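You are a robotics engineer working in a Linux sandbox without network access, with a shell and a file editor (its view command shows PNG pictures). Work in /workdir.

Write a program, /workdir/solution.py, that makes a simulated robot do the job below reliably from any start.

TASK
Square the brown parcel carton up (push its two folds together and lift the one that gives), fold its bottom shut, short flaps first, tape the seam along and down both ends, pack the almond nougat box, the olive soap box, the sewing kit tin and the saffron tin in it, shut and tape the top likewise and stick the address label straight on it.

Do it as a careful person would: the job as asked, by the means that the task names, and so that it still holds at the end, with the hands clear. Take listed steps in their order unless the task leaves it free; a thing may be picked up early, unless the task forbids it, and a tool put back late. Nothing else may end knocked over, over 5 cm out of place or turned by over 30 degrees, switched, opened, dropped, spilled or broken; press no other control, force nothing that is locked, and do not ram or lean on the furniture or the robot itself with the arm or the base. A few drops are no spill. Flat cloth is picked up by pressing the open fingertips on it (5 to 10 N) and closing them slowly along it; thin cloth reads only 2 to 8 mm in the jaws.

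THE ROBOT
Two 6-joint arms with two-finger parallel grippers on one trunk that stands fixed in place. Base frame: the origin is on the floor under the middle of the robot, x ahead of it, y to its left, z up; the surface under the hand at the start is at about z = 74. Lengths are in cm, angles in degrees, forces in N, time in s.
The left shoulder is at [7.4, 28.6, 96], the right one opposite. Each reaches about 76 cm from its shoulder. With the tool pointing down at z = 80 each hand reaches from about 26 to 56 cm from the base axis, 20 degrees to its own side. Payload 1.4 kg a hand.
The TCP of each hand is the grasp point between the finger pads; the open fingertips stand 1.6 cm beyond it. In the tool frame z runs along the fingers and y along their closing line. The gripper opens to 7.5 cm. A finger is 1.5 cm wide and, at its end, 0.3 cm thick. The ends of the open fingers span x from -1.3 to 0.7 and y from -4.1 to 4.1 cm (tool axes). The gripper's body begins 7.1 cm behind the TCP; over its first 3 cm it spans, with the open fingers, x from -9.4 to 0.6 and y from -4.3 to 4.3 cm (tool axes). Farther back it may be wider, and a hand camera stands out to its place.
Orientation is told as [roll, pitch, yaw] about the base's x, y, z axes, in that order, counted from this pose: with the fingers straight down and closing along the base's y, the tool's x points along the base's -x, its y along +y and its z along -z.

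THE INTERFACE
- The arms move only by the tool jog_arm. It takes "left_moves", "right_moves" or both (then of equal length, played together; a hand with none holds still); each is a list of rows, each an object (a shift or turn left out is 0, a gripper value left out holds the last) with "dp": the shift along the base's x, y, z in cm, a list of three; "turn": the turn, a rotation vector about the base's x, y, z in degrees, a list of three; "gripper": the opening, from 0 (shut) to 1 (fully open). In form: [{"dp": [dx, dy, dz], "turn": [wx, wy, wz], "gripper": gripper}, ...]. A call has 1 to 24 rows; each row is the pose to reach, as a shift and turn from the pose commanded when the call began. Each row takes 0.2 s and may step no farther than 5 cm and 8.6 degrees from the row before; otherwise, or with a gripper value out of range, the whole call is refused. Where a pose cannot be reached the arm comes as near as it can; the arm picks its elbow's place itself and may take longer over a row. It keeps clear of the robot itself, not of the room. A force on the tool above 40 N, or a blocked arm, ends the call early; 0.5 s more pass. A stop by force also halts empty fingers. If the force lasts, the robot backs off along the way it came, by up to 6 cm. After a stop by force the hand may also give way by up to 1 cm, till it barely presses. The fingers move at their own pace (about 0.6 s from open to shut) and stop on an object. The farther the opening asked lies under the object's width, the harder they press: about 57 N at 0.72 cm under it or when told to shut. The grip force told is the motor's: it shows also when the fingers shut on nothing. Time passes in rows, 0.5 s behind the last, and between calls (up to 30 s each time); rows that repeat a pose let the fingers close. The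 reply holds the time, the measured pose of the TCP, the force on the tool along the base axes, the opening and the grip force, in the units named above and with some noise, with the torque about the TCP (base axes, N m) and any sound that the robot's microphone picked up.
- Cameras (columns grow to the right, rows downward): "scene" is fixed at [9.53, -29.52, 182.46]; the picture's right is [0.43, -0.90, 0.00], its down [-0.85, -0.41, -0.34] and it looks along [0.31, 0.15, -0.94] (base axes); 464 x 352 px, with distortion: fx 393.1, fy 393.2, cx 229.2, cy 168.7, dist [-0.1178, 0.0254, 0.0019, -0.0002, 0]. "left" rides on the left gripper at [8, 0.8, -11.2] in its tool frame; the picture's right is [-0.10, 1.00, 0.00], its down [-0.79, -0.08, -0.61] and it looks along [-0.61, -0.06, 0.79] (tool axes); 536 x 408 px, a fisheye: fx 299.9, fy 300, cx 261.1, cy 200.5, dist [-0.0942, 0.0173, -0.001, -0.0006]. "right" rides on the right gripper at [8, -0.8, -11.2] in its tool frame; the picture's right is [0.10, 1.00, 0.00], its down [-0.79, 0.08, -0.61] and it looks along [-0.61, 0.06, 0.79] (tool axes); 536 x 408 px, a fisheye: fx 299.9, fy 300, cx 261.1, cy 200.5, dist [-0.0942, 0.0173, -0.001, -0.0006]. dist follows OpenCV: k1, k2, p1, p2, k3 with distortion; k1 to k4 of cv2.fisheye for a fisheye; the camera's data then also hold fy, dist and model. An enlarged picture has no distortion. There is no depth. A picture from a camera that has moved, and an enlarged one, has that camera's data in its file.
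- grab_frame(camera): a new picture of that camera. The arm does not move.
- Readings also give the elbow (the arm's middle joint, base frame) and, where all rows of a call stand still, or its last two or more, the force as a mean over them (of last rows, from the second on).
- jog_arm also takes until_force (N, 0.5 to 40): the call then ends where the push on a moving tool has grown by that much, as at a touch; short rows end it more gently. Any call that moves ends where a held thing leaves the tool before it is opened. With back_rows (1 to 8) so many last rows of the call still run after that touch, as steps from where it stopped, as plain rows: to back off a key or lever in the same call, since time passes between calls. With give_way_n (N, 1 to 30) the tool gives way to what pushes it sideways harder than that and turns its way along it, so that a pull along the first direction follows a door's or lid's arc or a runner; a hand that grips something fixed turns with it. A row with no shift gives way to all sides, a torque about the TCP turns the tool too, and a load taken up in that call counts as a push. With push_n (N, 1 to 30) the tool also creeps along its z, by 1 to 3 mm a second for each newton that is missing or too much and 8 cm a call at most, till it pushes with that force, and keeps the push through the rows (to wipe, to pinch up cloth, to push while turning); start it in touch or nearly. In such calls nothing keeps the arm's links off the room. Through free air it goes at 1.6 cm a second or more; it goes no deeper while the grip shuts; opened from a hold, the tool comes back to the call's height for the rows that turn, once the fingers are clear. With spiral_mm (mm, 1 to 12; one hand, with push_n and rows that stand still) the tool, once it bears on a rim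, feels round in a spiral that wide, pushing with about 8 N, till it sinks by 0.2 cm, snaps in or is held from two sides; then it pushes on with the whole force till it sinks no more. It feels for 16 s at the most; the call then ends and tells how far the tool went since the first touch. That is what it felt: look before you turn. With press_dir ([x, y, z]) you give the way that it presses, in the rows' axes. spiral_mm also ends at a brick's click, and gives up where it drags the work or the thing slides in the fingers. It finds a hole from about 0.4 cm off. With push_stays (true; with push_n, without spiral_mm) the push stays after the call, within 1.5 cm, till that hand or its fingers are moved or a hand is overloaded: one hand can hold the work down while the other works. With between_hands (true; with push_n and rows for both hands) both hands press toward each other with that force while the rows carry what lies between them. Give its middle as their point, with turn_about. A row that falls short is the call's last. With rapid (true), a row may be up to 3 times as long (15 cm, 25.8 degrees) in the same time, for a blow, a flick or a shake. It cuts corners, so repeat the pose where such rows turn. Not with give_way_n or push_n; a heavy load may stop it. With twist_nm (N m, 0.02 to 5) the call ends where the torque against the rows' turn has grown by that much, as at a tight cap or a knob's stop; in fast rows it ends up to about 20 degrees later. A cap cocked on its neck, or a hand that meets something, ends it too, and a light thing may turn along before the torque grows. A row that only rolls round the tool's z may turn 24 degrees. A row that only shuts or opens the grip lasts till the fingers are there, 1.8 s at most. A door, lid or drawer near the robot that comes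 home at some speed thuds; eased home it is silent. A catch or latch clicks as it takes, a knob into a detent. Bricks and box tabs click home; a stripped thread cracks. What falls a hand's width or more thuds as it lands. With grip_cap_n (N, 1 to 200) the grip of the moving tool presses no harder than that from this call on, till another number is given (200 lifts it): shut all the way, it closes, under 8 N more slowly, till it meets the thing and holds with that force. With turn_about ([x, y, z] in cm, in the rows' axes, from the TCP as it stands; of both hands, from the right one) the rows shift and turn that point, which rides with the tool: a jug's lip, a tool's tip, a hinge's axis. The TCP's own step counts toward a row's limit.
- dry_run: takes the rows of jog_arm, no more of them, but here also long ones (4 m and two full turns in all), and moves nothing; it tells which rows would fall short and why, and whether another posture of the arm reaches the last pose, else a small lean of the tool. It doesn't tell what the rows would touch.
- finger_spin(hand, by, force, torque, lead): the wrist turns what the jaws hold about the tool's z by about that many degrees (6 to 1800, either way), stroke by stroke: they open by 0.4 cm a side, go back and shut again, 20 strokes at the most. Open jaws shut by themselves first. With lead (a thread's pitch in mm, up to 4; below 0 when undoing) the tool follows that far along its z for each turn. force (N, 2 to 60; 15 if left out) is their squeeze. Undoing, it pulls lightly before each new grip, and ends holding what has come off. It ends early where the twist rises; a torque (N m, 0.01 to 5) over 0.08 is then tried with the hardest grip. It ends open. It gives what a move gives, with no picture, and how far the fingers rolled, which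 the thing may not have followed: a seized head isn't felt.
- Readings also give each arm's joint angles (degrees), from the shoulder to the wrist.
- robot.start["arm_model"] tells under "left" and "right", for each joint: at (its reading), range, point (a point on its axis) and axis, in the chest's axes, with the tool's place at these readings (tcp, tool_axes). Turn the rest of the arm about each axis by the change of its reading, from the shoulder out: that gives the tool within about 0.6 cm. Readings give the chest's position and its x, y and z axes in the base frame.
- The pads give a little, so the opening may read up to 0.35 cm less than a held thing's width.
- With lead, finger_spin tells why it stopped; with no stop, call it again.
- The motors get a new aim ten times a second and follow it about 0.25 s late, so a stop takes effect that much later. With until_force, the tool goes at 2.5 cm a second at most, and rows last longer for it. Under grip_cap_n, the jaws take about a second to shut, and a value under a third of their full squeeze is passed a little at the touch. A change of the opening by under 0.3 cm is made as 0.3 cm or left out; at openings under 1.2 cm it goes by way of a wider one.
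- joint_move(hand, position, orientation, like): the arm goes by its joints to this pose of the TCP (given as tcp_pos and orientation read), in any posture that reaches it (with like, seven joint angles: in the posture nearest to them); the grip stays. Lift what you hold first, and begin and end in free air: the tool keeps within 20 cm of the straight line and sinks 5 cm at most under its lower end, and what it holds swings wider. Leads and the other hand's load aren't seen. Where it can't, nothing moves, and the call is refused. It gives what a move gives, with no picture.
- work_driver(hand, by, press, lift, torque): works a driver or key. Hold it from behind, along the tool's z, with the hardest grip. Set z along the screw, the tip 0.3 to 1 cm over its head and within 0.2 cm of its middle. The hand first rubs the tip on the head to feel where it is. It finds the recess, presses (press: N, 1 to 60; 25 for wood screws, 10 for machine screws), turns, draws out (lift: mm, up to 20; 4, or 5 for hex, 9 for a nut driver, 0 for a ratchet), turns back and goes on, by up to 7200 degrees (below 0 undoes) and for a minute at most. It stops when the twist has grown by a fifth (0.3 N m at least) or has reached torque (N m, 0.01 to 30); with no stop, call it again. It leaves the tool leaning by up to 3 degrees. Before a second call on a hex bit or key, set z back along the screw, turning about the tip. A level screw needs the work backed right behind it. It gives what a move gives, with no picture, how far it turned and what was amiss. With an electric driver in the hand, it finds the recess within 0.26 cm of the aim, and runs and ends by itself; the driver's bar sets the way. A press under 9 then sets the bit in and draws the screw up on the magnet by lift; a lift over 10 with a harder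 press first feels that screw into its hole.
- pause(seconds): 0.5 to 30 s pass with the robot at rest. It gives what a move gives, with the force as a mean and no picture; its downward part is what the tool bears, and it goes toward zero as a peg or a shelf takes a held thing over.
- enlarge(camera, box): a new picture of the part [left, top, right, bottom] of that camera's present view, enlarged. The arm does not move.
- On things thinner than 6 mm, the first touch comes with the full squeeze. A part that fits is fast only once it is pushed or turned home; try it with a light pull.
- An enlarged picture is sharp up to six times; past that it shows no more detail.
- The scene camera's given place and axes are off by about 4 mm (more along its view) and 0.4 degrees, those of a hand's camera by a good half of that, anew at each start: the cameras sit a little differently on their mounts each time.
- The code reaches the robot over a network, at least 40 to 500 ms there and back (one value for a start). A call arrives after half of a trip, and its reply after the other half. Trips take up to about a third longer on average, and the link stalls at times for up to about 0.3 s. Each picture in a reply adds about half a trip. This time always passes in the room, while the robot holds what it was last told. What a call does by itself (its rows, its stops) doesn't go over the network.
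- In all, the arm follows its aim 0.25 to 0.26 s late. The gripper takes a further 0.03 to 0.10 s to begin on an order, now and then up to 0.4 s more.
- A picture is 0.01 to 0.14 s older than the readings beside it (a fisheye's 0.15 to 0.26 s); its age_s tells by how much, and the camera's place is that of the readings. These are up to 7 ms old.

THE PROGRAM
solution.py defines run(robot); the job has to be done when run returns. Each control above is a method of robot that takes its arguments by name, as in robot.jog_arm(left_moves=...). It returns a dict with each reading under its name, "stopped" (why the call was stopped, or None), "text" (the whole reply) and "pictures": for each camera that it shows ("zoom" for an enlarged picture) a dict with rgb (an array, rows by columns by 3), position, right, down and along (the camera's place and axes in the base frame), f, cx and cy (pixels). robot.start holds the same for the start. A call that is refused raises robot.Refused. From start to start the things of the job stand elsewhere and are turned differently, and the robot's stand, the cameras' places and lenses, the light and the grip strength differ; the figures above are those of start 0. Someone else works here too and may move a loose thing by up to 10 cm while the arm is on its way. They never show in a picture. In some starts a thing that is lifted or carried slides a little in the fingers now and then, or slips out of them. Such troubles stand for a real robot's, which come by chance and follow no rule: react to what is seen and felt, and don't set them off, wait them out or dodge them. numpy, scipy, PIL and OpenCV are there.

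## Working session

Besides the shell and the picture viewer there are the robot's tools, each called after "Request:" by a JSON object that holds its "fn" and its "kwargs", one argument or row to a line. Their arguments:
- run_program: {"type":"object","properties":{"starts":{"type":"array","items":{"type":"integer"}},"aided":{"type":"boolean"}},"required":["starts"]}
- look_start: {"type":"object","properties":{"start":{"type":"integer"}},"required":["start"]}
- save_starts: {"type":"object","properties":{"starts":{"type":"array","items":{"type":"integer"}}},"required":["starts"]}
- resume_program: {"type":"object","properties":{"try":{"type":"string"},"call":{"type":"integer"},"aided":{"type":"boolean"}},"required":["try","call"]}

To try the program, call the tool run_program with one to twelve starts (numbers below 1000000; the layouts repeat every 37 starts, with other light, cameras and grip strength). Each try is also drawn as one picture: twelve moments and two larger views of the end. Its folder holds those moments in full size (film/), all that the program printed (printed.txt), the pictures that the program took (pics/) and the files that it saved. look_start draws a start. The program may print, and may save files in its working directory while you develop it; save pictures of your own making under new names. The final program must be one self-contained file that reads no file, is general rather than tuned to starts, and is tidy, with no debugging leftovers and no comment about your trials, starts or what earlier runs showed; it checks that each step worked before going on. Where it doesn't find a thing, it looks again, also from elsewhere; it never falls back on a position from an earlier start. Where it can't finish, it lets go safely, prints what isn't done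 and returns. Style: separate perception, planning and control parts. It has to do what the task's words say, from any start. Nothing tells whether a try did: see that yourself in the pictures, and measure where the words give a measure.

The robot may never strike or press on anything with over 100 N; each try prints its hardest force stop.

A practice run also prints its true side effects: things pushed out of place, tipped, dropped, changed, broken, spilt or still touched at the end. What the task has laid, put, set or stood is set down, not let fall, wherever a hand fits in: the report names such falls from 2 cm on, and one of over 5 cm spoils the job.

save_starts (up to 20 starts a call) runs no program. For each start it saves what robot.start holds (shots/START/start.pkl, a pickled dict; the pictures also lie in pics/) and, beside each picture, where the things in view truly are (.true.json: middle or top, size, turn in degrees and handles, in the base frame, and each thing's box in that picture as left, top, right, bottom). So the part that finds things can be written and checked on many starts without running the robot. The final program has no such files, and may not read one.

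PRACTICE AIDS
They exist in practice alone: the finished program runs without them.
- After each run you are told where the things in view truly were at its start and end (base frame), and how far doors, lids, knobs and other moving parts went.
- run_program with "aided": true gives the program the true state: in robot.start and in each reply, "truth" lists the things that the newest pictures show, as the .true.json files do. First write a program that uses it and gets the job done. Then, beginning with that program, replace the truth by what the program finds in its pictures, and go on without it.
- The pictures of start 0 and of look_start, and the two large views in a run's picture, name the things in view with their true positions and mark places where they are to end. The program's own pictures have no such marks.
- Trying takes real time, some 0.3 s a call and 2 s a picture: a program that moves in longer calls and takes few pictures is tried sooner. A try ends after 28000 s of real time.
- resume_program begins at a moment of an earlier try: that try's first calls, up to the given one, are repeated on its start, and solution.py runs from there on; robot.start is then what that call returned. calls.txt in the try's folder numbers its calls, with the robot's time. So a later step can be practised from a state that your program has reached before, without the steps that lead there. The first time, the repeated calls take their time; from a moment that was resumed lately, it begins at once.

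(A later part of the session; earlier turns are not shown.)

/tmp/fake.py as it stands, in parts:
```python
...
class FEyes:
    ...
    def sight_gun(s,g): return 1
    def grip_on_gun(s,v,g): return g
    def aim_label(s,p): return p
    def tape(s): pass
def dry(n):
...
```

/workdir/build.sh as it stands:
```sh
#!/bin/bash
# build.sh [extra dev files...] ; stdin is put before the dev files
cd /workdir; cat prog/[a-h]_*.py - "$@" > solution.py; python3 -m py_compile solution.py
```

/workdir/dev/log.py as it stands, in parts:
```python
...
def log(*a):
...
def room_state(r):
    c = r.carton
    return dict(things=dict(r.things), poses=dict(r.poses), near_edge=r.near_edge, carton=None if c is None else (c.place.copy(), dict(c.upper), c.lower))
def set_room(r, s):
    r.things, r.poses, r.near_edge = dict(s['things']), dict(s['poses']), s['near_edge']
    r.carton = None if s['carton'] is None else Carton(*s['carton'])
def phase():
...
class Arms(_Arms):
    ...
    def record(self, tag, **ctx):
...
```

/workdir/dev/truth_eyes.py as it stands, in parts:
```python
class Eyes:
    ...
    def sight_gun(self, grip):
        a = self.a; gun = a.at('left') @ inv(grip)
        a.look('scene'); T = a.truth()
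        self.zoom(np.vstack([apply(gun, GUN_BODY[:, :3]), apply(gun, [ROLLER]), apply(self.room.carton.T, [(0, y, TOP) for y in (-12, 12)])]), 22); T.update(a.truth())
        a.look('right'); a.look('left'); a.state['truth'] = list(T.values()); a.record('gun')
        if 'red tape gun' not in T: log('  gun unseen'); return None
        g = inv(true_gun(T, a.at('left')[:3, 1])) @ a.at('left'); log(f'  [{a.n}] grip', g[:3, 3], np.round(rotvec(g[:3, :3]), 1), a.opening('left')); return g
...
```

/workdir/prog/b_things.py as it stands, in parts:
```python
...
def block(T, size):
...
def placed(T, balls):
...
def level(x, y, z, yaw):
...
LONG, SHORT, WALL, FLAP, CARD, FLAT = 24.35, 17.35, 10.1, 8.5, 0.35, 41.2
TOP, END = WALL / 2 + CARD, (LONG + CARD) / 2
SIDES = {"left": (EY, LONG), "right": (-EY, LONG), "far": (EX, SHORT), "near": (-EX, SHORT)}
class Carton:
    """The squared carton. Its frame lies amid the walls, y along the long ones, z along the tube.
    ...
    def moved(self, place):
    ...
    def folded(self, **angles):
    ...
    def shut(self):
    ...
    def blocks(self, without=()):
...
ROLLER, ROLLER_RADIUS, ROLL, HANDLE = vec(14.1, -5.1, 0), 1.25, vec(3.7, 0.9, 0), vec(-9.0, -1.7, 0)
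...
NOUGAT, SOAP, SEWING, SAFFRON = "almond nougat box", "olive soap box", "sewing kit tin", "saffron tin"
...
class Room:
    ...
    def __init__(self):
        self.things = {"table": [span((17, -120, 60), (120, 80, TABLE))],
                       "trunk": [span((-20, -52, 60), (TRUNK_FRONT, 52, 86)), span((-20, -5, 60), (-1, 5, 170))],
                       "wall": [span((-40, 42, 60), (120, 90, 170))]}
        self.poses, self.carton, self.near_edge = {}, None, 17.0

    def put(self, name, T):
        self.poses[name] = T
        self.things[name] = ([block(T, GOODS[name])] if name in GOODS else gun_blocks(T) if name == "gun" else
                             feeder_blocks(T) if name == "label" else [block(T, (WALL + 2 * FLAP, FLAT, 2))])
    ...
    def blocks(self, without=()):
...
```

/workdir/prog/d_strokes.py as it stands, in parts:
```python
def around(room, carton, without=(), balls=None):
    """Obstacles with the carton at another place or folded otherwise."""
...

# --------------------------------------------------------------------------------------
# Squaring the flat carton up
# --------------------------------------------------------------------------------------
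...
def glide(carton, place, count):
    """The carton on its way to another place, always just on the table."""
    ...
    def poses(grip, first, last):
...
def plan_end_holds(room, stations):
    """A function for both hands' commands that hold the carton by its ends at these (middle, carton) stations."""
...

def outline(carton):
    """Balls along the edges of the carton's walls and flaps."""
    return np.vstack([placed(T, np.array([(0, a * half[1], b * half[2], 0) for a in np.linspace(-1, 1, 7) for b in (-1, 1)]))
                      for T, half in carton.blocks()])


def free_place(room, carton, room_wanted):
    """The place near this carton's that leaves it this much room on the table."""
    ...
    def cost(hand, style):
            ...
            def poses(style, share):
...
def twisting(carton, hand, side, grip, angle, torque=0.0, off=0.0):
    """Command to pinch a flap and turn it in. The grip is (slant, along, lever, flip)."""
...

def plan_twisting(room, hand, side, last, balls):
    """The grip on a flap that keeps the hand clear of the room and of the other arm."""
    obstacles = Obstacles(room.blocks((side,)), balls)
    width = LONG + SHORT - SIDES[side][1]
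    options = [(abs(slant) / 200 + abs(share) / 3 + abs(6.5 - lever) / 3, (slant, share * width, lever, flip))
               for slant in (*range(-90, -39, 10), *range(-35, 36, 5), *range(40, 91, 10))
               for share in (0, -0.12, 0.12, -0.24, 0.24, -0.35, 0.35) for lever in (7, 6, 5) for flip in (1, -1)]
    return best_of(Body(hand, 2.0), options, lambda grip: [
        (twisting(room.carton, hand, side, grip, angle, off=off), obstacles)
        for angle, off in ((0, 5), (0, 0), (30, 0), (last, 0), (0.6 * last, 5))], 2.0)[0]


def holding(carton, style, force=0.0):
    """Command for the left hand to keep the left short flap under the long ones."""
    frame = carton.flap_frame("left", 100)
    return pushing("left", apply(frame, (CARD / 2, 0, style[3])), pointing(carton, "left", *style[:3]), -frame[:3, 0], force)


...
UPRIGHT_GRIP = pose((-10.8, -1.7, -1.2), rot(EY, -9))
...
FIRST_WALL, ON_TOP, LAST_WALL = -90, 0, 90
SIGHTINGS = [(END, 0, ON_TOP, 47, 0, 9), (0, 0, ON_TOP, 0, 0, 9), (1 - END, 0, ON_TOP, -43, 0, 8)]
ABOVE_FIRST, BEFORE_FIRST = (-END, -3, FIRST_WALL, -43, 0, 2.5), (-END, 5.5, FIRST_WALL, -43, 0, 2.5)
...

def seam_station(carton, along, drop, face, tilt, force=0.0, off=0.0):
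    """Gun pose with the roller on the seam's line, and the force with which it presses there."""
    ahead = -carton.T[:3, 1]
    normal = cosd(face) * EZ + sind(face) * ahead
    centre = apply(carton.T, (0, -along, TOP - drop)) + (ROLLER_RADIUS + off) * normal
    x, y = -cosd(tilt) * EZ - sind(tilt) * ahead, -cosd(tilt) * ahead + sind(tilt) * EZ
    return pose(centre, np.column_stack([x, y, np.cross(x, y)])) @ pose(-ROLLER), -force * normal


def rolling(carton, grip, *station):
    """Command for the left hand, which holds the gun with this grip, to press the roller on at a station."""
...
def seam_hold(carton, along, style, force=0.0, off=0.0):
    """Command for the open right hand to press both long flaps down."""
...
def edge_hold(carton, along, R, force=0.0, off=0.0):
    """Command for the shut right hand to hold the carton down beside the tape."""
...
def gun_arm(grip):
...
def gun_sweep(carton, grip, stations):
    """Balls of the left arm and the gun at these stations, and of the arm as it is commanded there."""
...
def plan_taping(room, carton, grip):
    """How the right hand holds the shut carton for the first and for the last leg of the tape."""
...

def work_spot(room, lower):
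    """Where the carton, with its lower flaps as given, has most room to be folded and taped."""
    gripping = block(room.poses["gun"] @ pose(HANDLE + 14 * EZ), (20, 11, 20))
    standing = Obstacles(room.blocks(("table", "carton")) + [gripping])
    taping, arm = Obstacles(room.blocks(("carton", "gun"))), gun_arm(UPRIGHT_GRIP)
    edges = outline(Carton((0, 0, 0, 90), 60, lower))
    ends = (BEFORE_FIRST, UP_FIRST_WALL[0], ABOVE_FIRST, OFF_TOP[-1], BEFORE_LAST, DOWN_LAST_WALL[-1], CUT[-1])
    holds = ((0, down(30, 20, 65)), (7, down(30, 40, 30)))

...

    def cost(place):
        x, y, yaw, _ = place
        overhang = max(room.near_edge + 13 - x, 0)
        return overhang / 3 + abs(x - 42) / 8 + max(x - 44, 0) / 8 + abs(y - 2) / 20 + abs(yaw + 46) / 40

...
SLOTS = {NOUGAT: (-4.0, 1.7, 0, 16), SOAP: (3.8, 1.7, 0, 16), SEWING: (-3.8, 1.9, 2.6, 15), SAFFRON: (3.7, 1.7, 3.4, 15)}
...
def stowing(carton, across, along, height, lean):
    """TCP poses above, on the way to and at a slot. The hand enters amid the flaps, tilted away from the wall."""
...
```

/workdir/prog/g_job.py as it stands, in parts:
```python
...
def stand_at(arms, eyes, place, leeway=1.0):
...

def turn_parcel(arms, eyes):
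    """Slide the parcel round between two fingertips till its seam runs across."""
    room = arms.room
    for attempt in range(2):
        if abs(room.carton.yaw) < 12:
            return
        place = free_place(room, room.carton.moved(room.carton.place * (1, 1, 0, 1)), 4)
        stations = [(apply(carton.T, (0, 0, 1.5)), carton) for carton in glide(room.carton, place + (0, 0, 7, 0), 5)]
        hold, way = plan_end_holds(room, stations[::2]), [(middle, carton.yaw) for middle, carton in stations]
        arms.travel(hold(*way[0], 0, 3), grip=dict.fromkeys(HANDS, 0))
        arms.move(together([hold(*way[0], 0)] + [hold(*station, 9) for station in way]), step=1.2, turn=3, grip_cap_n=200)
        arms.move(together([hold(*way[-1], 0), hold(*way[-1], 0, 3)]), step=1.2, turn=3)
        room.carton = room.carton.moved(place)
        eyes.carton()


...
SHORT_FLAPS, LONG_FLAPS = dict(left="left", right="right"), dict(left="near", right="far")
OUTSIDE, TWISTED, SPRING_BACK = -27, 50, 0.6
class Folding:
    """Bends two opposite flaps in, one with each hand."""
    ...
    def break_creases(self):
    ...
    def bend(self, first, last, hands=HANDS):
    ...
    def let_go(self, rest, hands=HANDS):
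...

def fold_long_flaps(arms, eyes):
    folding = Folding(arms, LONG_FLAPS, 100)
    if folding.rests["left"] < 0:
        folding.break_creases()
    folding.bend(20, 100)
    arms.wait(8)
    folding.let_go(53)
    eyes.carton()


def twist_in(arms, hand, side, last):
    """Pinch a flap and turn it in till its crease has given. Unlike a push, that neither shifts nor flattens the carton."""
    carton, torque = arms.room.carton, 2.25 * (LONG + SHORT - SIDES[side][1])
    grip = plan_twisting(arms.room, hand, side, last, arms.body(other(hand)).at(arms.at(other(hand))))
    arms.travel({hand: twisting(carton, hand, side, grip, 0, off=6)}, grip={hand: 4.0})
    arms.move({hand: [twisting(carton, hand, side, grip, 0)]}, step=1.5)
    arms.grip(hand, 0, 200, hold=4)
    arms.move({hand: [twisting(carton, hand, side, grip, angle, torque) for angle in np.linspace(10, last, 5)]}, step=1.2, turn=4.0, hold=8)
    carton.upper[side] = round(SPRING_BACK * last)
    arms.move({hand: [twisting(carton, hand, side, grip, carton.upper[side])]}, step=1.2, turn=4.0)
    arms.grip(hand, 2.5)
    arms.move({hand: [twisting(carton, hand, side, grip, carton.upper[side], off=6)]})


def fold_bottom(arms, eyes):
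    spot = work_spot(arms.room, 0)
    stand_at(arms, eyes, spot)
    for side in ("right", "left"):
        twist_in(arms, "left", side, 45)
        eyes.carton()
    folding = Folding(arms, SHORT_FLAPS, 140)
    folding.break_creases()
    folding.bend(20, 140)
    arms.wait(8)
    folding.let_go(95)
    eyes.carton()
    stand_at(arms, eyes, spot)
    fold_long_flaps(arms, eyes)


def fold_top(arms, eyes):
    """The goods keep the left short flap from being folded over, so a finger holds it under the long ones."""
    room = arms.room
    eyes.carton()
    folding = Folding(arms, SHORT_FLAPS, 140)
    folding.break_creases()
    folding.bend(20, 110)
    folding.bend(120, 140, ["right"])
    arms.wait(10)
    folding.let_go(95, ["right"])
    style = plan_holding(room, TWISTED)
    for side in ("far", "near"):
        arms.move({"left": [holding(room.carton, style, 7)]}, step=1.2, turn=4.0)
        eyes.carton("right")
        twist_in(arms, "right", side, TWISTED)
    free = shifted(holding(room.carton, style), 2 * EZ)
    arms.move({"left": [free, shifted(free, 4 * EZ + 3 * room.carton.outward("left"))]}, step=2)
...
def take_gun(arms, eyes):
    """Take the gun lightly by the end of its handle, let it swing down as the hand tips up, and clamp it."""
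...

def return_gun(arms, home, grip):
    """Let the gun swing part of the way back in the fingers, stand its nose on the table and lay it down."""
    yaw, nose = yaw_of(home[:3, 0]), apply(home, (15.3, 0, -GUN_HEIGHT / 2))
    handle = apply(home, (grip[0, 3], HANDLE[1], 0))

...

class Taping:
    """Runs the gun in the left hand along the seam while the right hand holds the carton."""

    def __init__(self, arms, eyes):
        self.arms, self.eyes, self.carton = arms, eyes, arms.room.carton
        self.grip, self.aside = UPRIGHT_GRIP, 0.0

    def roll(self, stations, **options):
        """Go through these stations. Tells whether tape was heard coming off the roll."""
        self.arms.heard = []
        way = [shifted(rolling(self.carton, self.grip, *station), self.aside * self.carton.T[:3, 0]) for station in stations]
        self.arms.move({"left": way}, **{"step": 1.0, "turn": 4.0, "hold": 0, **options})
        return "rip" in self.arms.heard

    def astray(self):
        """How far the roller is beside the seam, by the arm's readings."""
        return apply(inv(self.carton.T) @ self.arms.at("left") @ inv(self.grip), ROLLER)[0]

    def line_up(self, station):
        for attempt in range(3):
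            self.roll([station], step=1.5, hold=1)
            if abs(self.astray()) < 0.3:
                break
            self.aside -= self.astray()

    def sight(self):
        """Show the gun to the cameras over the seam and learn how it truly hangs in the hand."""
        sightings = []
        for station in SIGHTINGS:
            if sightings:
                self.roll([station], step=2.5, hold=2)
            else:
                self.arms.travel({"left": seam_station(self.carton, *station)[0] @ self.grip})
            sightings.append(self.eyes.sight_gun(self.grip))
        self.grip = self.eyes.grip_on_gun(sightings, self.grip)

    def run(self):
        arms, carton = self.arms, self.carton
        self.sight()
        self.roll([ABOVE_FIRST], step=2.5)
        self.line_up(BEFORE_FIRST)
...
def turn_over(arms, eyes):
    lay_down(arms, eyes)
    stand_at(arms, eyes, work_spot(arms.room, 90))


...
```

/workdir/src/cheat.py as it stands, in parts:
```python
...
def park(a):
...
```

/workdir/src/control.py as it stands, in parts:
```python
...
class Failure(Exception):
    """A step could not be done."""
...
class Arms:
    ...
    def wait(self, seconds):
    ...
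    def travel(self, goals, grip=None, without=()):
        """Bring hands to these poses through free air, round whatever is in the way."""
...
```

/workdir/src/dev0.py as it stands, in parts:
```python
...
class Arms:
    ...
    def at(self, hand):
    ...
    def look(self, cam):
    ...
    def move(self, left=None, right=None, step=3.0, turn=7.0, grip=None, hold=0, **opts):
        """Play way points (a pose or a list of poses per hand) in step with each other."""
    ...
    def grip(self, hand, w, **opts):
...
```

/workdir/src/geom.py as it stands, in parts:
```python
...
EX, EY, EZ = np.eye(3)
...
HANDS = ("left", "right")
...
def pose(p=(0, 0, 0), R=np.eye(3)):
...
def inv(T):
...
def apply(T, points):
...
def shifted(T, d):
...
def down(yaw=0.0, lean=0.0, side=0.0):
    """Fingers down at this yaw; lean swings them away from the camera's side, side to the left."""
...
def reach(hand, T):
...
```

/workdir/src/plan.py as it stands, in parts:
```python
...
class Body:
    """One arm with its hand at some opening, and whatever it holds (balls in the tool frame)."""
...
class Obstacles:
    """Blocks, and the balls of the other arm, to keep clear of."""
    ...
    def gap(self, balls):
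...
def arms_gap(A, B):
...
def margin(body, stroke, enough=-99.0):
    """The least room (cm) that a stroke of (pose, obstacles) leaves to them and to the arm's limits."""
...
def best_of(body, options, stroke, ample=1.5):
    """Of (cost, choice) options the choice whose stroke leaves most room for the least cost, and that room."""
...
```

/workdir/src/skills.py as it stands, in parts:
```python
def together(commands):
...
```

```bash
cd /workdir; cat tools/ed.py; cat > /tmp/e1.py <<'EOF'
exec(open('/workdir/tools/ed.py').read())
S='/workdir/prog/d_strokes.py'; J='/workdir/prog/g_job.py'
def rep(f,a,b):
    s=open(f).read(); assert s.count(a)==1,(a,s.count(a)); open(f,'w').write(s.replace(a,b))
def btw(f,a,b,new):
    s=open(f).read(); i=s.index(a); j=s.index(b,i); open(f,'w').write(s[:i]+new+s[j:])
btw(S,'def plan_twisting','def holding','''def plan_twisting(room, hand, side, last, balls):
    """The grip on a flap that keeps the hand clear of the room and of the other arm."""
    stations = [(angle, off, around(room, room.carton.folded(**{side: angle}), (), balls))
                for angle, off in ((0, 5), (0, 0), (30, 0), (last, 0), (0.6 * last, 5))]
    width = LONG + SHORT - SIDES[side][1]
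    options = [(abs(slant) / 200 + abs(share) / 3 + abs(6.5 - lever) / 3, (slant, share * width, lever, flip))
               for slant in (*range(-90, -39, 10), *range(-35, 36, 5), *range(40, 91, 10))
               for share in (0, -0.12, 0.12, -0.24, 0.24, -0.35, 0.35) for lever in (7, 6, 5) for flip in (1, -1)]
    return best_of(Body(hand, 3.6), options, lambda grip: [
        (twisting(room.carton, hand, side, grip, angle, off=off), obstacles) for angle, off, obstacles in stations], 1.7)[0]


''')
btw(S,'SIGHTINGS = ','def seam_station','''OVER_FIRST, ABOVE_FIRST = (-END - 1, 0, ON_TOP, -5, 0, 7), (-END, -3, FIRST_WALL, -43, 0, 2.5)
BEFORE_FIRST, ON_FIRST = (-END, 5.5, FIRST_WALL, -44, 0, 2.5), (-END, 5.5, FIRST_WALL, -44, 5)
UP_FIRST_WALL = [(-END, 0.5, FIRST_WALL, -43, 5), (-END, -1, FIRST_WALL, -42, 4.5), (-END, -2.8, FIRST_WALL, -38, 3)]
ONTO_TOP, MIDWAY = (1.5 - END, 0, ON_TOP, -33), (-3, 0, ON_TOP, -22, 6)
SECOND_HALF = [(3, 0, ON_TOP, 5, 6), (9, 0, ON_TOP, 36, 6), (END - 0.7, 0, ON_TOP, 45, 5)]
OFF_TOP = [(END, 0, ON_TOP, 47, 0, 0.5), (END, -1.5, LAST_WALL, 47, 0, 2)]
BEFORE_LAST = (END, 3.2, LAST_WALL, 47, 0, 2)
DOWN_LAST_WALL = [(END, 3.2, LAST_WALL, 47, 5), (END, 0.9, LAST_WALL, 47, 5), (END, 5.5, LAST_WALL, 47, 5)]
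CUT = [(END, 5, LAST_WALL, 26, 4), (END, 4, LAST_WALL, 28, 0, 2.5), (END, -9, LAST_WALL, 15, 0, 2.5)]
FIRST_LEG = [OVER_FIRST, BEFORE_FIRST, ON_FIRST, UP_FIRST_WALL[-1], (*ONTO_TOP, 6), MIDWAY]
LAST_LEG = [MIDWAY, *SECOND_HALF, OFF_TOP[-1], BEFORE_LAST, DOWN_LAST_WALL[-1], CUT[-1]]


''')
btw(S,'def work_spot','    def cost(place):','''class Workplace:
    """Rates places at which the carton, with its lower flaps as given, could be folded and taped."""

    def __init__(self, room, lower):
        gripping = block(room.poses["gun"] @ pose(HANDLE + 14 * EZ), (20, 11, 20))
        self.standing = Obstacles(room.blocks(("table", "carton")) + [gripping])
        self.taping, self.arm = Obstacles(room.blocks(("carton", "gun"))), gun_arm(UPRIGHT_GRIP)
        self.edges, self.lower = outline(Carton((0, 0, 0, 90), 60, lower)), lower

    def spares(self, place):
        """The room (cm) that is left in each of several respects."""
        ends = (BEFORE_FIRST, ON_FIRST, ABOVE_FIRST, OFF_TOP[-1], BEFORE_LAST, DOWN_LAST_WALL[-1], CUT[-1])
        yield self.standing.gap(placed(level(*place[:2], 0, place[2]), self.edges)) - 0.5
        carton = Carton(place, 90, self.lower)
        for station in ends:
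            yield margin(self.arm, [(seam_station(carton, *station)[0] @ UPRIGHT_GRIP, self.taping)]) - 0.5
            yield reach("left", rolling(carton, UPRIGHT_GRIP, *station)) / 3
        if self.lower:
            yield 1 + min(reach("right", T) for T in stowing(carton, *SLOTS[SEWING])) / 4
        sweep = gun_sweep(carton, UPRIGHT_GRIP, ends[3:6])
        yield 1 + max(arms_gap(sweep, Body("right").at(edge_hold(carton, *hold, 12)))
                      for hold in ((0, down(30, 20, 65)), (7, down(30, 40, 30))))


def work_spot(room, lower):
    """Where the carton, with its lower flaps as given, has most room to be folded and taped."""
    spares = Workplace(room, lower).spares

''')
rep(S,'''def outline(carton):''','''def outline(carton):''')
btw(J,'def turn_parcel','# --------------------------------------------------------------------------------------\n# Folding','''def slide(arms, eyes, place):
    """Slide the carton, once it is stiff, to this place between two fingertips."""
    room = arms.room
    stations = [(apply(carton.T, (0, 0, 1.5)), carton) for carton in glide(room.carton, place, 5)]
    hold, way = plan_end_holds(room, stations[::2]), [(middle, carton.yaw) for middle, carton in stations]
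    arms.travel(hold(*way[0], 0, 3), grip=dict.fromkeys(HANDS, 0))
    arms.move(together([hold(*way[0], 0)] + [hold(*station, 9) for station in way]), step=1.2, turn=3, hold=2, grip_cap_n=200)
    arms.move(together([hold(*way[-1], 0), hold(*way[-1], 0, 3)]), step=1.2, turn=3)
    room.carton = room.carton.moved(place)
    eyes.carton()


def settle(arms, eyes, leeway):
    """Slide the carton back to the work spot if it has strayed and has less room where it is."""
    room = arms.room
    spot, spares = work_spot(room, room.carton.lower), Workplace(room, room.carton.lower).spares
    for attempt in range(2):
        astray = room.carton.place - spot
        cramped = min(spares(room.carton.place)) < min(*spares(spot), 1.0) - leeway / 2
        if max(np.hypot(*astray[:2]), abs(astray[2]) / 2.5) < (1 + attempt / 2) * leeway * (1 if cramped else 2.5):
            return
        slide(arms, eyes, spot)


def turn_parcel(arms, eyes):
    """Slide the parcel round till its seam runs across."""
    room = arms.room
    for attempt in range(2):
        if abs(room.carton.yaw) > 12:
            slide(arms, eyes, free_place(room, room.carton.moved(room.carton.place * (1, 1, 0, 1)), 4) + (0, 0, 5, 0))


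''')
btw(J,'def fold_long_flaps','def twist_in','''def fold_long_flaps(arms, eyes):
    settle(arms, eyes, 1.5)
    folding = Folding(arms, LONG_FLAPS, 100)
    folding.bend(20, 100)
    arms.wait(8)
    folding.let_go(53)
    eyes.carton()
    settle(arms, eyes, 1.0)


''')
btw(J,'def fold_bottom','    style = plan_holding','''def start_short_flaps(arms, eyes):
    for side in ("right", "left"):
        twist_in(arms, "left", side, 45)
        eyes.carton()
    settle(arms, eyes, 1.5)
    folding = Folding(arms, SHORT_FLAPS, 140)
    folding.break_creases()
    return folding


def fold_bottom(arms, eyes):
    stand_at(arms, eyes, work_spot(arms.room, 0), 2.5)
    folding = start_short_flaps(arms, eyes)
    folding.bend(20, 140)
    arms.wait(8)
    folding.let_go(95)
    for side in ("far", "near"):
        eyes.carton()
        twist_in(arms, "right", side, TWISTED)
    eyes.carton()
    fold_long_flaps(arms, eyes)


def fold_top(arms, eyes):
    """The goods keep the left short flap from being folded over, so a finger holds it under the long ones."""
    room = arms.room
    eyes.carton()
    folding = start_short_flaps(arms, eyes)
    folding.bend(20, 110)
    folding.bend(120, 140, ["right"])
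    arms.wait(10)
    folding.let_go(95, ["right"])
''')
rep(J,'''    stand_at(arms, eyes, work_spot(arms.room, 90))
''','''    stand_at(arms, eyes, work_spot(arms.room, 90), 6)
    settle(arms, eyes, 1.0)
''')
rep(J,'def return_gun(arms, home, grip):','def return_gun(arms, home):')
rep(J,'handle = apply(home, (grip[0, 3], HANDLE[1], 0))','handle = apply(home, (-11.5, HANDLE[1], 0))')
btw(J,'class Taping','# --------------------------------------------------------------------------------------\n# Packing and','''class Taping:
    """Runs the gun in the left hand along the seam while the right hand holds the carton."""

    def __init__(self, arms, eyes):
        self.arms, self.eyes, self.carton = arms, eyes, arms.room.carton
        self.grip, self.aside = UPRIGHT_GRIP, 0.0
        self.across, self.ahead = self.carton.T[:3, 0], -self.carton.T[:3, 1]

    def astray(self, station):
        """From where the roller should be to where it is, by the arm's readings."""
        return apply(self.arms.at("left") @ inv(self.grip), ROLLER) - apply(seam_station(self.carton, *station)[0], ROLLER)

    def roll(self, stations, **options):
        way = [shifted(rolling(self.carton, self.grip, *station), self.aside * self.across) for station in stations]
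        self.arms.move({"left": way}, **{"step": 1.0, "turn": 4.0, "hold": 0, **options})
        return self.astray(stations[-1])

    def lay(self, stations, **options):
        """Roll on, steering back to the seam."""
        astray = self.roll(stations, **options)
        if np.linalg.norm(astray) > 3.5:
            raise Failure("the tape gun has left the seam")
        self.aside -= 0.7 * astray @ self.across
        return astray

    def line_up(self, station, bias=0.0):
        for attempt in range(3):
            beside = self.roll([station], step=1.5, hold=1) @ self.across - bias
            if abs(beside) < 0.25:
                break
            self.aside -= beside

    def sight(self):
        """Learn from the cameras how the gun truly hangs from the hand."""
        self.grip = self.eyes.sight_gun(self.grip)

    def feel(self, station, outward, give):
        """Learn the same from a face that the roller bears on. The arm gives way somewhat more than it reads."""
        error = np.clip(self.astray(station) @ outward + give, -1.5, 1.5)
        self.grip = inv(shifted(self.arms.at("left") @ inv(self.grip), -error * outward)) @ self.arms.at("left")

    def first_wall(self):
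        for station in (OVER_FIRST, ABOVE_FIRST):
            self.roll([station], step=2.5, hold=2)
            self.sight()
        self.line_up(BEFORE_FIRST, 0.3)
        self.roll([ON_FIRST], hold=1)
        self.feel(ON_FIRST, -self.ahead, 0.7)
        self.lay(UP_FIRST_WALL[:1])

    def mount_top(self):
        """Come over the corner and set the roller down just beyond it."""
        way = UP_FIRST_WALL[1:]
        for attempt in range(3):
            along, *rest = ONTO_TOP
            aim = along = along + 0.8 * attempt
            for _ in range(3):
                short = along - aim - self.roll(way + [(aim, *rest, 0, 1.6)], hold=1) @ self.ahead
                aim, way = aim + short, []
                if abs(short) < 0.4:
                    break
            if self.roll([(aim - short, *rest, 6)], hold=1)[2] > -1.8:
                return
            way = [ABOVE_FIRST]
        raise Failure("the roller does not get onto the carton")

    def last_wall(self):
        self.feel(SECOND_HALF[-1], EZ, 0.35)
        self.roll(OFF_TOP)
        self.line_up(BEFORE_LAST)
        self.lay(DOWN_LAST_WALL)
        self.roll(CUT, step=2)

    def run(self):
        arms, carton = self.arms, self.carton
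        arms.travel({"left": seam_station(carton, *OVER_FIRST)[0] @ self.grip})
        seam, edge = plan_taping(arms.room, carton.shut(), self.grip)
        arms.travel({"right": seam_hold(carton, *seam, 0, 8.5)}, grip={"right": 7.5})
        arms.move({"right": [seam_hold(carton, *seam, force, off) for force, off in ((0, 5), (8, 3.5), (12, 0))]}, step=1.2)
        arms.room.carton = carton.shut()
        self.first_wall()
        self.mount_top()
        self.lay([MIDWAY])
        self.feel(MIDWAY, EZ, 0.35)
        arms.move({"right": [seam_hold(carton, *seam, 0, 0), seam_hold(carton, *seam, 0, 3)]}, step=2, hold=0)
        arms.move({"right": [edge_hold(carton, *edge, force, off) for force, off in ((0, 3), (0, 0), (12, 0))]}, step=2, grip={"right": 0})
        for station in SECOND_HALF:
            beside = apply(arms.at("left") @ (inv(self.eyes.sight_gun(self.grip)) - inv(self.grip)), ROLLER) @ self.across
            self.grip = inv(shifted(arms.at("left") @ inv(self.grip), beside * self.across)) @ arms.at("left")
            self.lay([station])
        self.last_wall()
        self.roll([(-8, 0, ON_TOP, -8, 0, 7)], step=3)
        arms.move({"right": [edge_hold(carton, *edge, 0, 4)]})
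        arms.park("right")


def tape_seam(arms, eyes):
    take_gun(arms, eyes)
    Taping(arms, eyes).run()
    return_gun(arms, arms.room.homes["gun"])
    eyes.carton()
    eyes.tape()


''')
rep('/workdir/prog/b_things.py','''        self.poses, self.carton, self.near_edge = {}, None, 17.0

    def put(self, name, T):
        self.poses[name] = T
''','''        self.poses, self.homes, self.carton, self.near_edge = {}, {}, None, 17.0

    def put(self, name, T):
        self.poses[name] = T
        self.homes.setdefault(name, T)
''')
L='/workdir/dev/log.py'
rep(L,"return dict(things=dict(r.things), poses=dict(r.poses),","return dict(things=dict(r.things), poses=dict(r.poses), homes=dict(r.homes),")
rep(L,"    r.carton = None if s['carton']","    r.homes = dict(s.get('homes', {}))\n    r.carton = None if s['carton']")
T='/workdir/dev/truth_eyes.py'
rep(T,"a.look('right'); a.look('left'); a.state['truth']","a.look('right'); a.state['truth']")
rep(T,"a.record('gun')\n        if 'red tape gun' not in T: log('  gun unseen'); return None","a.record('gun', grip=grip)\n        if 'red tape gun' not in T: log('  gun unseen'); return grip")
btw(T,"    def grip_on_gun","    def aim_label","")
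EOF
python3 /tmp/e1.py; cat /tmp/fake.py | head -60
```

```text
def sub(f,a,b):
    f='/workdir/prog/'+f+'.py'
    s=open(f).read(); assert s.count(a)==1,(f,a,s.count(a)); open(f,'w').write(s.replace(a,b))
def between(f,a,b,new):
    f='/workdir/prog/'+f+'.py'
    s=open(f).read(); assert s.count(a)==1,(f,a,s.count(a)); i=s.index(a); j=s.index(b,i+1) if b else len(s); open(f,'w').write(s[:i]+new+s[j:])
exec(open('/tmp/lib.py').read())
import inspect,time
class Fake:
    def __init__(s,n): s.start=start_of(n); s.t=0; s.o=dict(left=7.5,right=7.5)
    def jog_arm(s,left_moves=None,right_moves=None,**k):
        a=s.arms; out={'stopped':None,'heard':'rip'}; rows={}
        for h,m in (('left',left_moves),('right',right_moves)):
            if m:
                A=a.aim[h]; rows[h]=[pose(A[:3,3]+r['dp'],from_rotvec(r['turn'])@A[:3,:3]) for r in m]; s.o[h]=m[-1].get('gripper',s.o[h]/7.5)*7.5
                T=rows[h][-1]; out.update({h+'_tcp_pos':T[:3,3],h+'_orientation':Rotation.from_matrix(T[:3,:3]@TOOL_DOWN).as_euler('xyz',degrees=True),h+'_opening':s.o[h]})
        n=len(next(iter(rows.values()))); s.t+=.2*n+.8
        st=[f.function for f in inspect.stack(0)]; free='travel' in st
        ph='/'.join([f for f in st[::-1] if f not in ('<module>','dry','jog_arm','call','play','move','grip','<lambda>','true_up','run','__init__')][-2:])
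        for i in sorted({*range(0,n,3),n-1}):
            B={}
            for h in HANDS:
                T=rows[h][i] if h in rows else a.aim[h]; q,sp=joints_for(h,T); body=Body(h,s.o[h],a.held[h] if free else None,tips=free); B[h]=body.at_joints(q)
                if h not in rows: continue
                if sp<-1.9:
                    lim=np.minimum(q-JOINT_LOW,JOINT_HIGH-q); s.note(ph,h[0]+'j',sp,f"{sp:.0f} j{np.argmin(lim)+1 if lim.min()<=sp+1e-6 else 'R'}")
                wo=('flat',) if free else ('carton','flat','table',*GOODS,'gun','label') if any(f in st for f in ('pack','take_gun','return_gun')) else ('carton','flat','table')
                g=Obstacles(a.room.blocks(wo)).gap(B[h])
                if g<-.5: s.note(ph,h[0]+'o',g,why(body,q,a.room,wo))
            g=arms_gap(B['left'],B['right'])
            if g<-.7: s.note(ph,'arms',g,f'{g:.1f}')
        return out
    def note(s,ph,k,v,txt):
        if v<s.notes.get((ph,k),(0,))[0]: s.notes[ph,k]=(v,txt)
    def pause(s,seconds): s.t+=seconds; return {}
class FArms(Arms):
    def holds(s,h,w): return True
    def opening(s,h): return super().opening(h) or .3
    def bearing(s,h,T,loads=()): return T if not loads else super().bearing(h,T,loads)
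    def span(s): s.k=getattr(s,"k",0)+1; return 41 if s.k<9 else 39
class FEyes:
    def __init__(s,a,n): s.a=a; s.n=n
    def survey(s): layout(s.n,s.a.room); s.a.park()
    def flat(s): return s.a.room.poses['flat']
    def carton(s,*h): s.a.park(*h); return 92
    def close_look(s,h,n): return s.a.room.poses[n]
    def sight_gun(s,g): return 1
    def grip_on_gun(s,v,g): return g
    def aim_label(s,p): return p
    def tape(s): pass
def dry(n):
    r=Fake(n); a=FArms(r,Room()); r.arms=a; e=FEyes(a,n); t=time.process_time(); o=f'== {n}'
    for i,(what,step) in enumerate(STEPS):
        r.notes={}; step(a,e)
        if i in (2,4): o+=f' spot{a.room.carton.place[:3].astype(int).tolist()}'.replace(', ',',')
        o+=''.join(f' | {i}:{ph} {k} {v[1]}' for (ph,k),v in r.notes.items())
    print(o,f'| t{r.t:.0f} cpu{time.process_time()-t:.0f}',flush=True)
if __name__=='__main__':
    for n in sys.argv[1:]: dry(int(n))
```

```bash
cd /workdir; export OMP_NUM_THREADS=1 OPENBLAS_NUM_THREADS=1; python3 - <<'EOF'
s=open('/tmp/fake.py').read()
s=s.replace("def sight_gun(s,g): return 1\n    def grip_on_gun(s,v,g): return g","def sight_gun(s,g): return g")
s=s.replace("def dry(n):","Taping.astray=lambda s,st: np.zeros(3)\nTaping.feel=lambda *a: None\ndef dry(n):")
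open('/tmp/fake.py','w').write(s)
EOF
cp /tmp/fake.py /tmp/lib.py tools/; (timeout 500 python3 /tmp/fake.py 7 22 4 > /tmp/f1.txt 2>&1 &  timeout 500 python3 /tmp/fake.py 35 17 2 > /tmp/f2.txt 2>&1; wait); cat /tmp/f1.txt /tmp/f2.txt | cut -c1-900
```

```text
== 7 spot[42,2,-46] spot[42,2,-49] | t1019 cpu44
== 22 | 1:square_up lo -0.6 gun[-9,4,-7] spot[40,0,-43] spot[40,1,-46] | t1010 cpu53
== 4 spot[42,-2,-43] spot[41,-1,-40] | 10:last_wall/roll arms -1.2 | 10:line_up/roll arms -1.5 | t1020 cpu70
== 35 | 1:square_up/pop ro -0.9 olive soap box[-3,-1,-2] spot[43,2,-46] spot[43,2,-49] | t1038 cpu48
== 17 spot[47,-5,-49] spot[47,-5,-52] | t1010 cpu80
== 2 spot[42,2,-46] spot[42,2,-49] | t1035 cpu50
```

```bash
cd /workdir; cat >> dev/truth_eyes.py <<'EOF'
_grip = Arms.grip
def grip(self, hand, opening, *a, **k):
    lab = phase().endswith('stick_label') and opening == 0
    if lab: self.look('left'); self.record('label before pinch')
    _grip(self, hand, opening, *a, **k)
    if lab: self.look('left'); self.record('label pinched')
Arms.grip = grip
EOF
echo "PROBE=('break_creases',)" | ./build.sh dev/log.py dev/layouts.py dev/truth_eyes.py dev/probe.py
```

```text
(no output)
```

Request:
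{"fn": "run_program", "kwargs": {
  "starts": [41,44,9,54,22,31,53,36,2,35,33,47],
  "aided": true
}}

```text
start 41: the program ran to its end; ended at 56 s after 56 calls; force stops 0; side effects: none; picture: runs/133_start41/film.png
truly, at the start (base frame, cm): brown parcel carton middle [34.4, -6.9, 74.2], turned -106.0 degrees; almond nougat box middle [46.7, -52.8, 75.3], turned 112.0 degrees; brown parcel carton inside top [30.1, -5.7, 82.8], turned -106.0 degrees; olive soap box middle [35.0, -48.8, 75.7], turned 1.0 degrees; sewing kit tin middle [24.9, -42.7, 75.2], turned 164.0 degrees; saffron tin middle [53.7, -35.8, 75.2], turned -25.0 degrees; address label middle [50.4, 31.7, 81.5], turned -70.0 degrees; brown parcel carton right wall middle [28.8, -26.6, 74.5], turned to 2.0 degrees (shut 90.0, open 0.0); brown parcel carton back top flap middle [38.8, -25.8, 75.2], turned to 0.0 degrees (shut 90.0, open 0.0); brown parcel carton back wall middle [29.8, -23.2, 75.2], turned to 178.0 degrees (shut 90.0, open 0.0); brown parcel carton right bottom flap middle [20.1, -24.2, 74.5], turned to -0.0 degrees (shut 90.0, open 0.0); label feeder middle [52.8, 32.6, 77.7], turned -70.0 degrees; brown parcel carton back bottom flap middle [20.7, -20.7, 75.2], turned to 0.0 degrees (shut 90.0, open 0.0); red tape gun middle [40.0, 14.9, 76.9], turned -2.0 degrees; softener insert middle [32.5, -63.6, 75.9], turned -87.0 degrees; liquid detergent gate middle [45.0, -64.0, 76.8], turned -85.0 degrees
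truly, at the end (base frame, cm): brown parcel carton middle [40.1, -9.4, 74.4], turned -94.0 degrees; almond nougat box middle [46.7, -52.8, 75.3], turned 112.0 degrees; brown parcel carton inside top [35.4, -9.1, 83.0], turned -94.0 degrees; olive soap box middle [35.0, -48.8, 75.7], turned 1.0 degrees; sewing kit tin middle [24.9, -42.8, 75.2], turned 164.0 degrees; saffron tin middle [53.7, -36.0, 75.2], turned -26.0 degrees; address label middle [50.4, 31.7, 81.5], turned -70.0 degrees; brown parcel carton left wall middle [40.3, -5.8, 75.8], turned to 6.7 degrees (shut 90.0, open 0.0); brown parcel carton right wall middle [38.6, -29.8, 75.4], turned to 6.7 degrees (shut 90.0, open 0.0); brown parcel carton left top flap middle [49.3, -6.5, 76.0], turned to 0.2 degrees (shut 90.0, open 0.0); brown parcel carton left bottom flap middle [31.4, -5.2, 75.6], turned to -0.4 degrees (shut 90.0, open 0.0); red tape gun middle [40.0, 14.9, 76.9], turned -2.0 degrees; brown parcel carton back wall middle [38.8, -26.2, 76.8], turned to 173.3 degrees (shut 90.0, open 0.0); brown parcel carton right top flap middle [47.6, -30.5, 75.8], turned to 1.5 degrees (shut 90.0, open 0.0); brown parcel carton right bottom flap middle [29.6, -29.2, 75.2], turned to 0.7 degrees (shut 90.0, open 0.0); brown parcel carton front top flap middle [49.5, -10.1, 74.7], turned to 0.1 degrees (shut 90.0, open 0.0)
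truly, parts that move: brown parcel carton right wall turns from 90 (shut) to 0 (open) degrees: 2 at the start, 2 to 21.5 on the way, 6.7 at the end; brown parcel carton back top flap turns from 90 (shut) to 0 (open) degrees: 0 at the start, -0.7 to 0 on the way, -0.7 at the end; brown parcel carton back wall turns from 90 (shut) to 0 (open) degrees: 178 at the start, 158.5 to 178 on the way, 173.3 at the end; brown parcel carton right bottom flap turns from 90 (shut) to 0 (open) degrees: -0 at the start, -0 to 1.1 on the way, 0.7 at the end; brown parcel carton back bottom flap turns from 90 (shut) to 0 (open) degrees: 0 at the start, -0.6 to 0 on the way, -0.4 at the end; brown parcel carton right top flap turns from 90 (shut) to 0 (open) degrees: -0 at the start, -0 to 2.1 on the way, 1.5 at the end; brown parcel carton left wall turns from 90 (shut) to 0 (open) degrees: 2 at the start, 2 to 21.5 on the way, 6.7 at the end; brown parcel carton left top flap turns from 90 (shut) to 0 (open) degrees: 0 at the start, -0.1 to 0.2 on the way, 0.2 at the end
FAILED square the carton up Failure('the flat carton does not give')

start 44: the program ran to its end; ended at 1288 s after 468 calls; force stops 0; side effects: none; picture: runs/133_start44/film.png
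truly, at the start (base frame, cm): brown parcel carton middle [46.0, 4.5, 74.2], turned -90.0 degrees; almond nougat box middle [60.4, -43.7, 75.3], turned -1.0 degrees; brown parcel carton inside top [41.5, 4.5, 82.8], turned -90.0 degrees; olive soap box middle [39.0, -31.2, 75.7], turned -88.0 degrees; sewing kit tin middle [51.2, -30.5, 75.2], turned -71.0 degrees; saffron tin middle [36.4, -46.7, 75.2], turned -98.0 degrees; address label middle [50.5, 42.5, 81.5], turned -90.0 degrees; softener insert middle [42.5, -53.6, 75.9], turned -87.0 degrees; label feeder middle [53.1, 42.5, 77.7], turned -90.0 degrees; drawer front panel middle [38.3, -70.0, 77.6], turned -90.0 degrees; red tape gun middle [49.4, 26.5, 76.9], turned 0.0 degrees; liquid detergent gate middle [55.0, -54.0, 76.8], turned -85.0 degrees; brown parcel carton left bottom flap middle [37.0, 8.0, 74.9], turned to 0.0 degrees (shut 90.0, open 0.0); brown parcel carton right bottom flap middle [37.0, -16.0, 74.5], turned to -0.0 degrees (shut 90.0, open 0.0); soap drawer body middle [54.6, -70.0, 76.4], turned -90.0 degrees; brown parcel carton left wall middle [46.0, 8.0, 74.9], turned to 2.0 degrees (shut 90.0, open 0.0)
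truly, at the end (base frame, cm): brown parcel carton middle [51.8, 3.0, 79.2], turned -93.0 degrees; almond nougat box middle [39.4, 8.5, 76.0], turned -176.0 degrees; address label middle [40.3, 4.2, 84.5], turned 177.0 degrees; brown parcel carton left top flap middle [43.7, 11.0, 83.9], turned to 89.9 degrees (shut 90.0, open 0.0); brown parcel carton left wall middle [43.8, 15.3, 79.2], turned to 87.7 degrees (shut 90.0, open 0.0); brown parcel carton back top flap middle [38.8, 3.1, 84.3], turned to 90.2 degrees (shut 90.0, open 0.0); softener insert middle [42.5, -53.6, 75.9], turned -87.0 degrees; brown parcel carton back wall middle [34.5, 3.3, 79.2], turned to 92.3 degrees (shut 90.0, open 0.0); drawer front panel middle [38.3, -70.0, 77.6], turned -90.0 degrees; brown parcel carton front top flap middle [47.5, 3.3, 84.3], turned to 90.2 degrees (shut 90.0, open 0.0); red tape gun middle [51.2, 26.0, 76.9], turned -4.0 degrees; label feeder middle [53.1, 42.5, 77.7], turned -90.0 degrees
truly, parts that move: brown parcel carton left bottom flap turns from 90 (shut) to 0 (open) degrees: 0 at the start, 0 to 150.9 on the way, 89.7 at the end; brown parcel carton right bottom flap turns from 90 (shut) to 0 (open) degrees: -0 at the start, -1.3 to 168.8 on the way, 98.1 at the end; brown parcel carton left wall turns from 90 (shut) to 0 (open) degrees: 2 at the start, 2 to 135 on the way, 87.7 at the end; brown parcel carton front bottom flap turns from 90 (shut) to 0 (open) degrees: 0 at the start, -3.7 to 90.4 on the way, 90 at the end; brown parcel carton back wall turns from 90 (shut) to 0 (open) degrees: 178 at the start, 45 to 178 on the way, 92.3 at the end; brown parcel carton left top flap turns from 90 (shut) to 0 (open) degrees: 0 at the start, -0.8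 to 112 on the way, 89.9 at the end; brown parcel carton back bottom flap turns from 90 (shut) to 0 (open) degrees: 0 at the start, -4 to 90.6 on the way, 90 at the end; brown parcel carton back top flap turns from 90 (shut) to 0 (open) degrees: 0 at the start, -0.8 to 90.3 on the way, 90.2 at the end

start 9: the program ran to its end; ended at 1159 s after 485 calls; force stops 0; side effects: none; picture: runs/133_start9/film.png
truly, at the start (base frame, cm): brown parcel carton middle [43.9, -1.9, 74.2], turned -86.0 degrees; almond nougat box middle [34.4, -49.7, 75.3], turned 109.0 degrees; brown parcel carton inside top [39.4, -2.2, 82.8], turned -86.0 degrees; olive soap box middle [52.8, -48.6, 75.7], turned -166.0 degrees; sewing kit tin middle [40.9, -35.6, 75.2], turned -76.0 degrees; saffron tin middle [62.1, -41.5, 75.2], turned -94.0 degrees; address label middle [46.7, 39.0, 81.5], turned -98.0 degrees; brown parcel carton back bottom flap middle [35.7, -19.5, 75.2], turned to 0.0 degrees (shut 90.0, open 0.0); brown parcel carton back wall middle [45.1, -18.8, 75.2], turned to 178.0 degrees (shut 90.0, open 0.0); label feeder middle [49.3, 38.6, 77.7], turned -98.0 degrees; brown parcel carton front bottom flap middle [34.5, -2.5, 74.2], turned to 0.0 degrees (shut 90.0, open 0.0); brown parcel carton back top flap middle [54.5, -18.1, 75.2], turned to 0.0 degrees (shut 90.0, open 0.0); red tape gun middle [47.7, 20.4, 76.9], turned -2.0 degrees; brown parcel carton left bottom flap middle [34.7, 1.0, 74.9], turned to 0.0 degrees (shut 90.0, open 0.0); brown parcel carton left wall middle [43.6, 1.6, 74.9], turned to 2.0 degrees (shut 90.0, open 0.0); brown parcel carton front top flap middle [53.3, -1.2, 74.2], turned to 0.0 degrees (shut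 90.0, open 0.0)
truly, at the end (base frame, cm): brown parcel carton middle [52.0, -3.0, 79.2], turned -86.0 degrees; address label middle [39.6, -4.4, 84.5], turned -175.0 degrees; softener insert middle [42.5, -58.6, 75.9], turned -87.0 degrees; brown parcel carton left top flap middle [42.8, 4.5, 83.9], turned to 89.9 degrees (shut 90.0, open 0.0); brown parcel carton left wall middle [42.6, 8.8, 79.2], turned to 91.0 degrees (shut 90.0, open 0.0); label feeder middle [49.3, 38.6, 77.7], turned -98.0 degrees; red tape gun middle [48.0, 19.7, 76.9], turned -5.0 degrees; drawer front panel middle [38.3, -75.0, 77.6], turned -90.0 degrees; brown parcel carton back top flap middle [39.0, -3.5, 84.3], turned to 90.1 degrees (shut 90.0, open 0.0)
truly, parts that move: brown parcel carton back bottom flap turns from 90 (shut) to 0 (open) degrees: 0 at the start, -10 to 90.6 on the way, 90 at the end; brown parcel carton back wall turns from 90 (shut) to 0 (open) degrees: 178 at the start, 45 to 178 on the way, 89 at the end; brown parcel carton front bottom flap turns from 90 (shut) to 0 (open) degrees: 0 at the start, -1.4 to 90.8 on the way, 90 at the end; brown parcel carton back top flap turns from 90 (shut) to 0 (open) degrees: 0 at the start, -0.2 to 90.3 on the way, 90.1 at the end; brown parcel carton left bottom flap turns from 90 (shut) to 0 (open) degrees: 0 at the start, 0 to 153.8 on the way, 89.7 at the end; brown parcel carton left wall turns from 90 (shut) to 0 (open) degrees: 2 at the start, 2 to 135 on the way, 91 at the end; brown parcel carton front top flap turns from 90 (shut) to 0 (open) degrees: 0 at the start, -2.8 to 90.3 on the way, 90.2 at the end; brown parcel carton right bottom flap turns from 90 (shut) to 0 (open) degrees: -0 at the start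, -2.9 to 172 on the way, 89.7 at the end

start 54: the program ran to its end; ended at 420 s after 151 calls; force stops 0; side effects: parcel gun is still touched; picture: runs/133_start54/film.png
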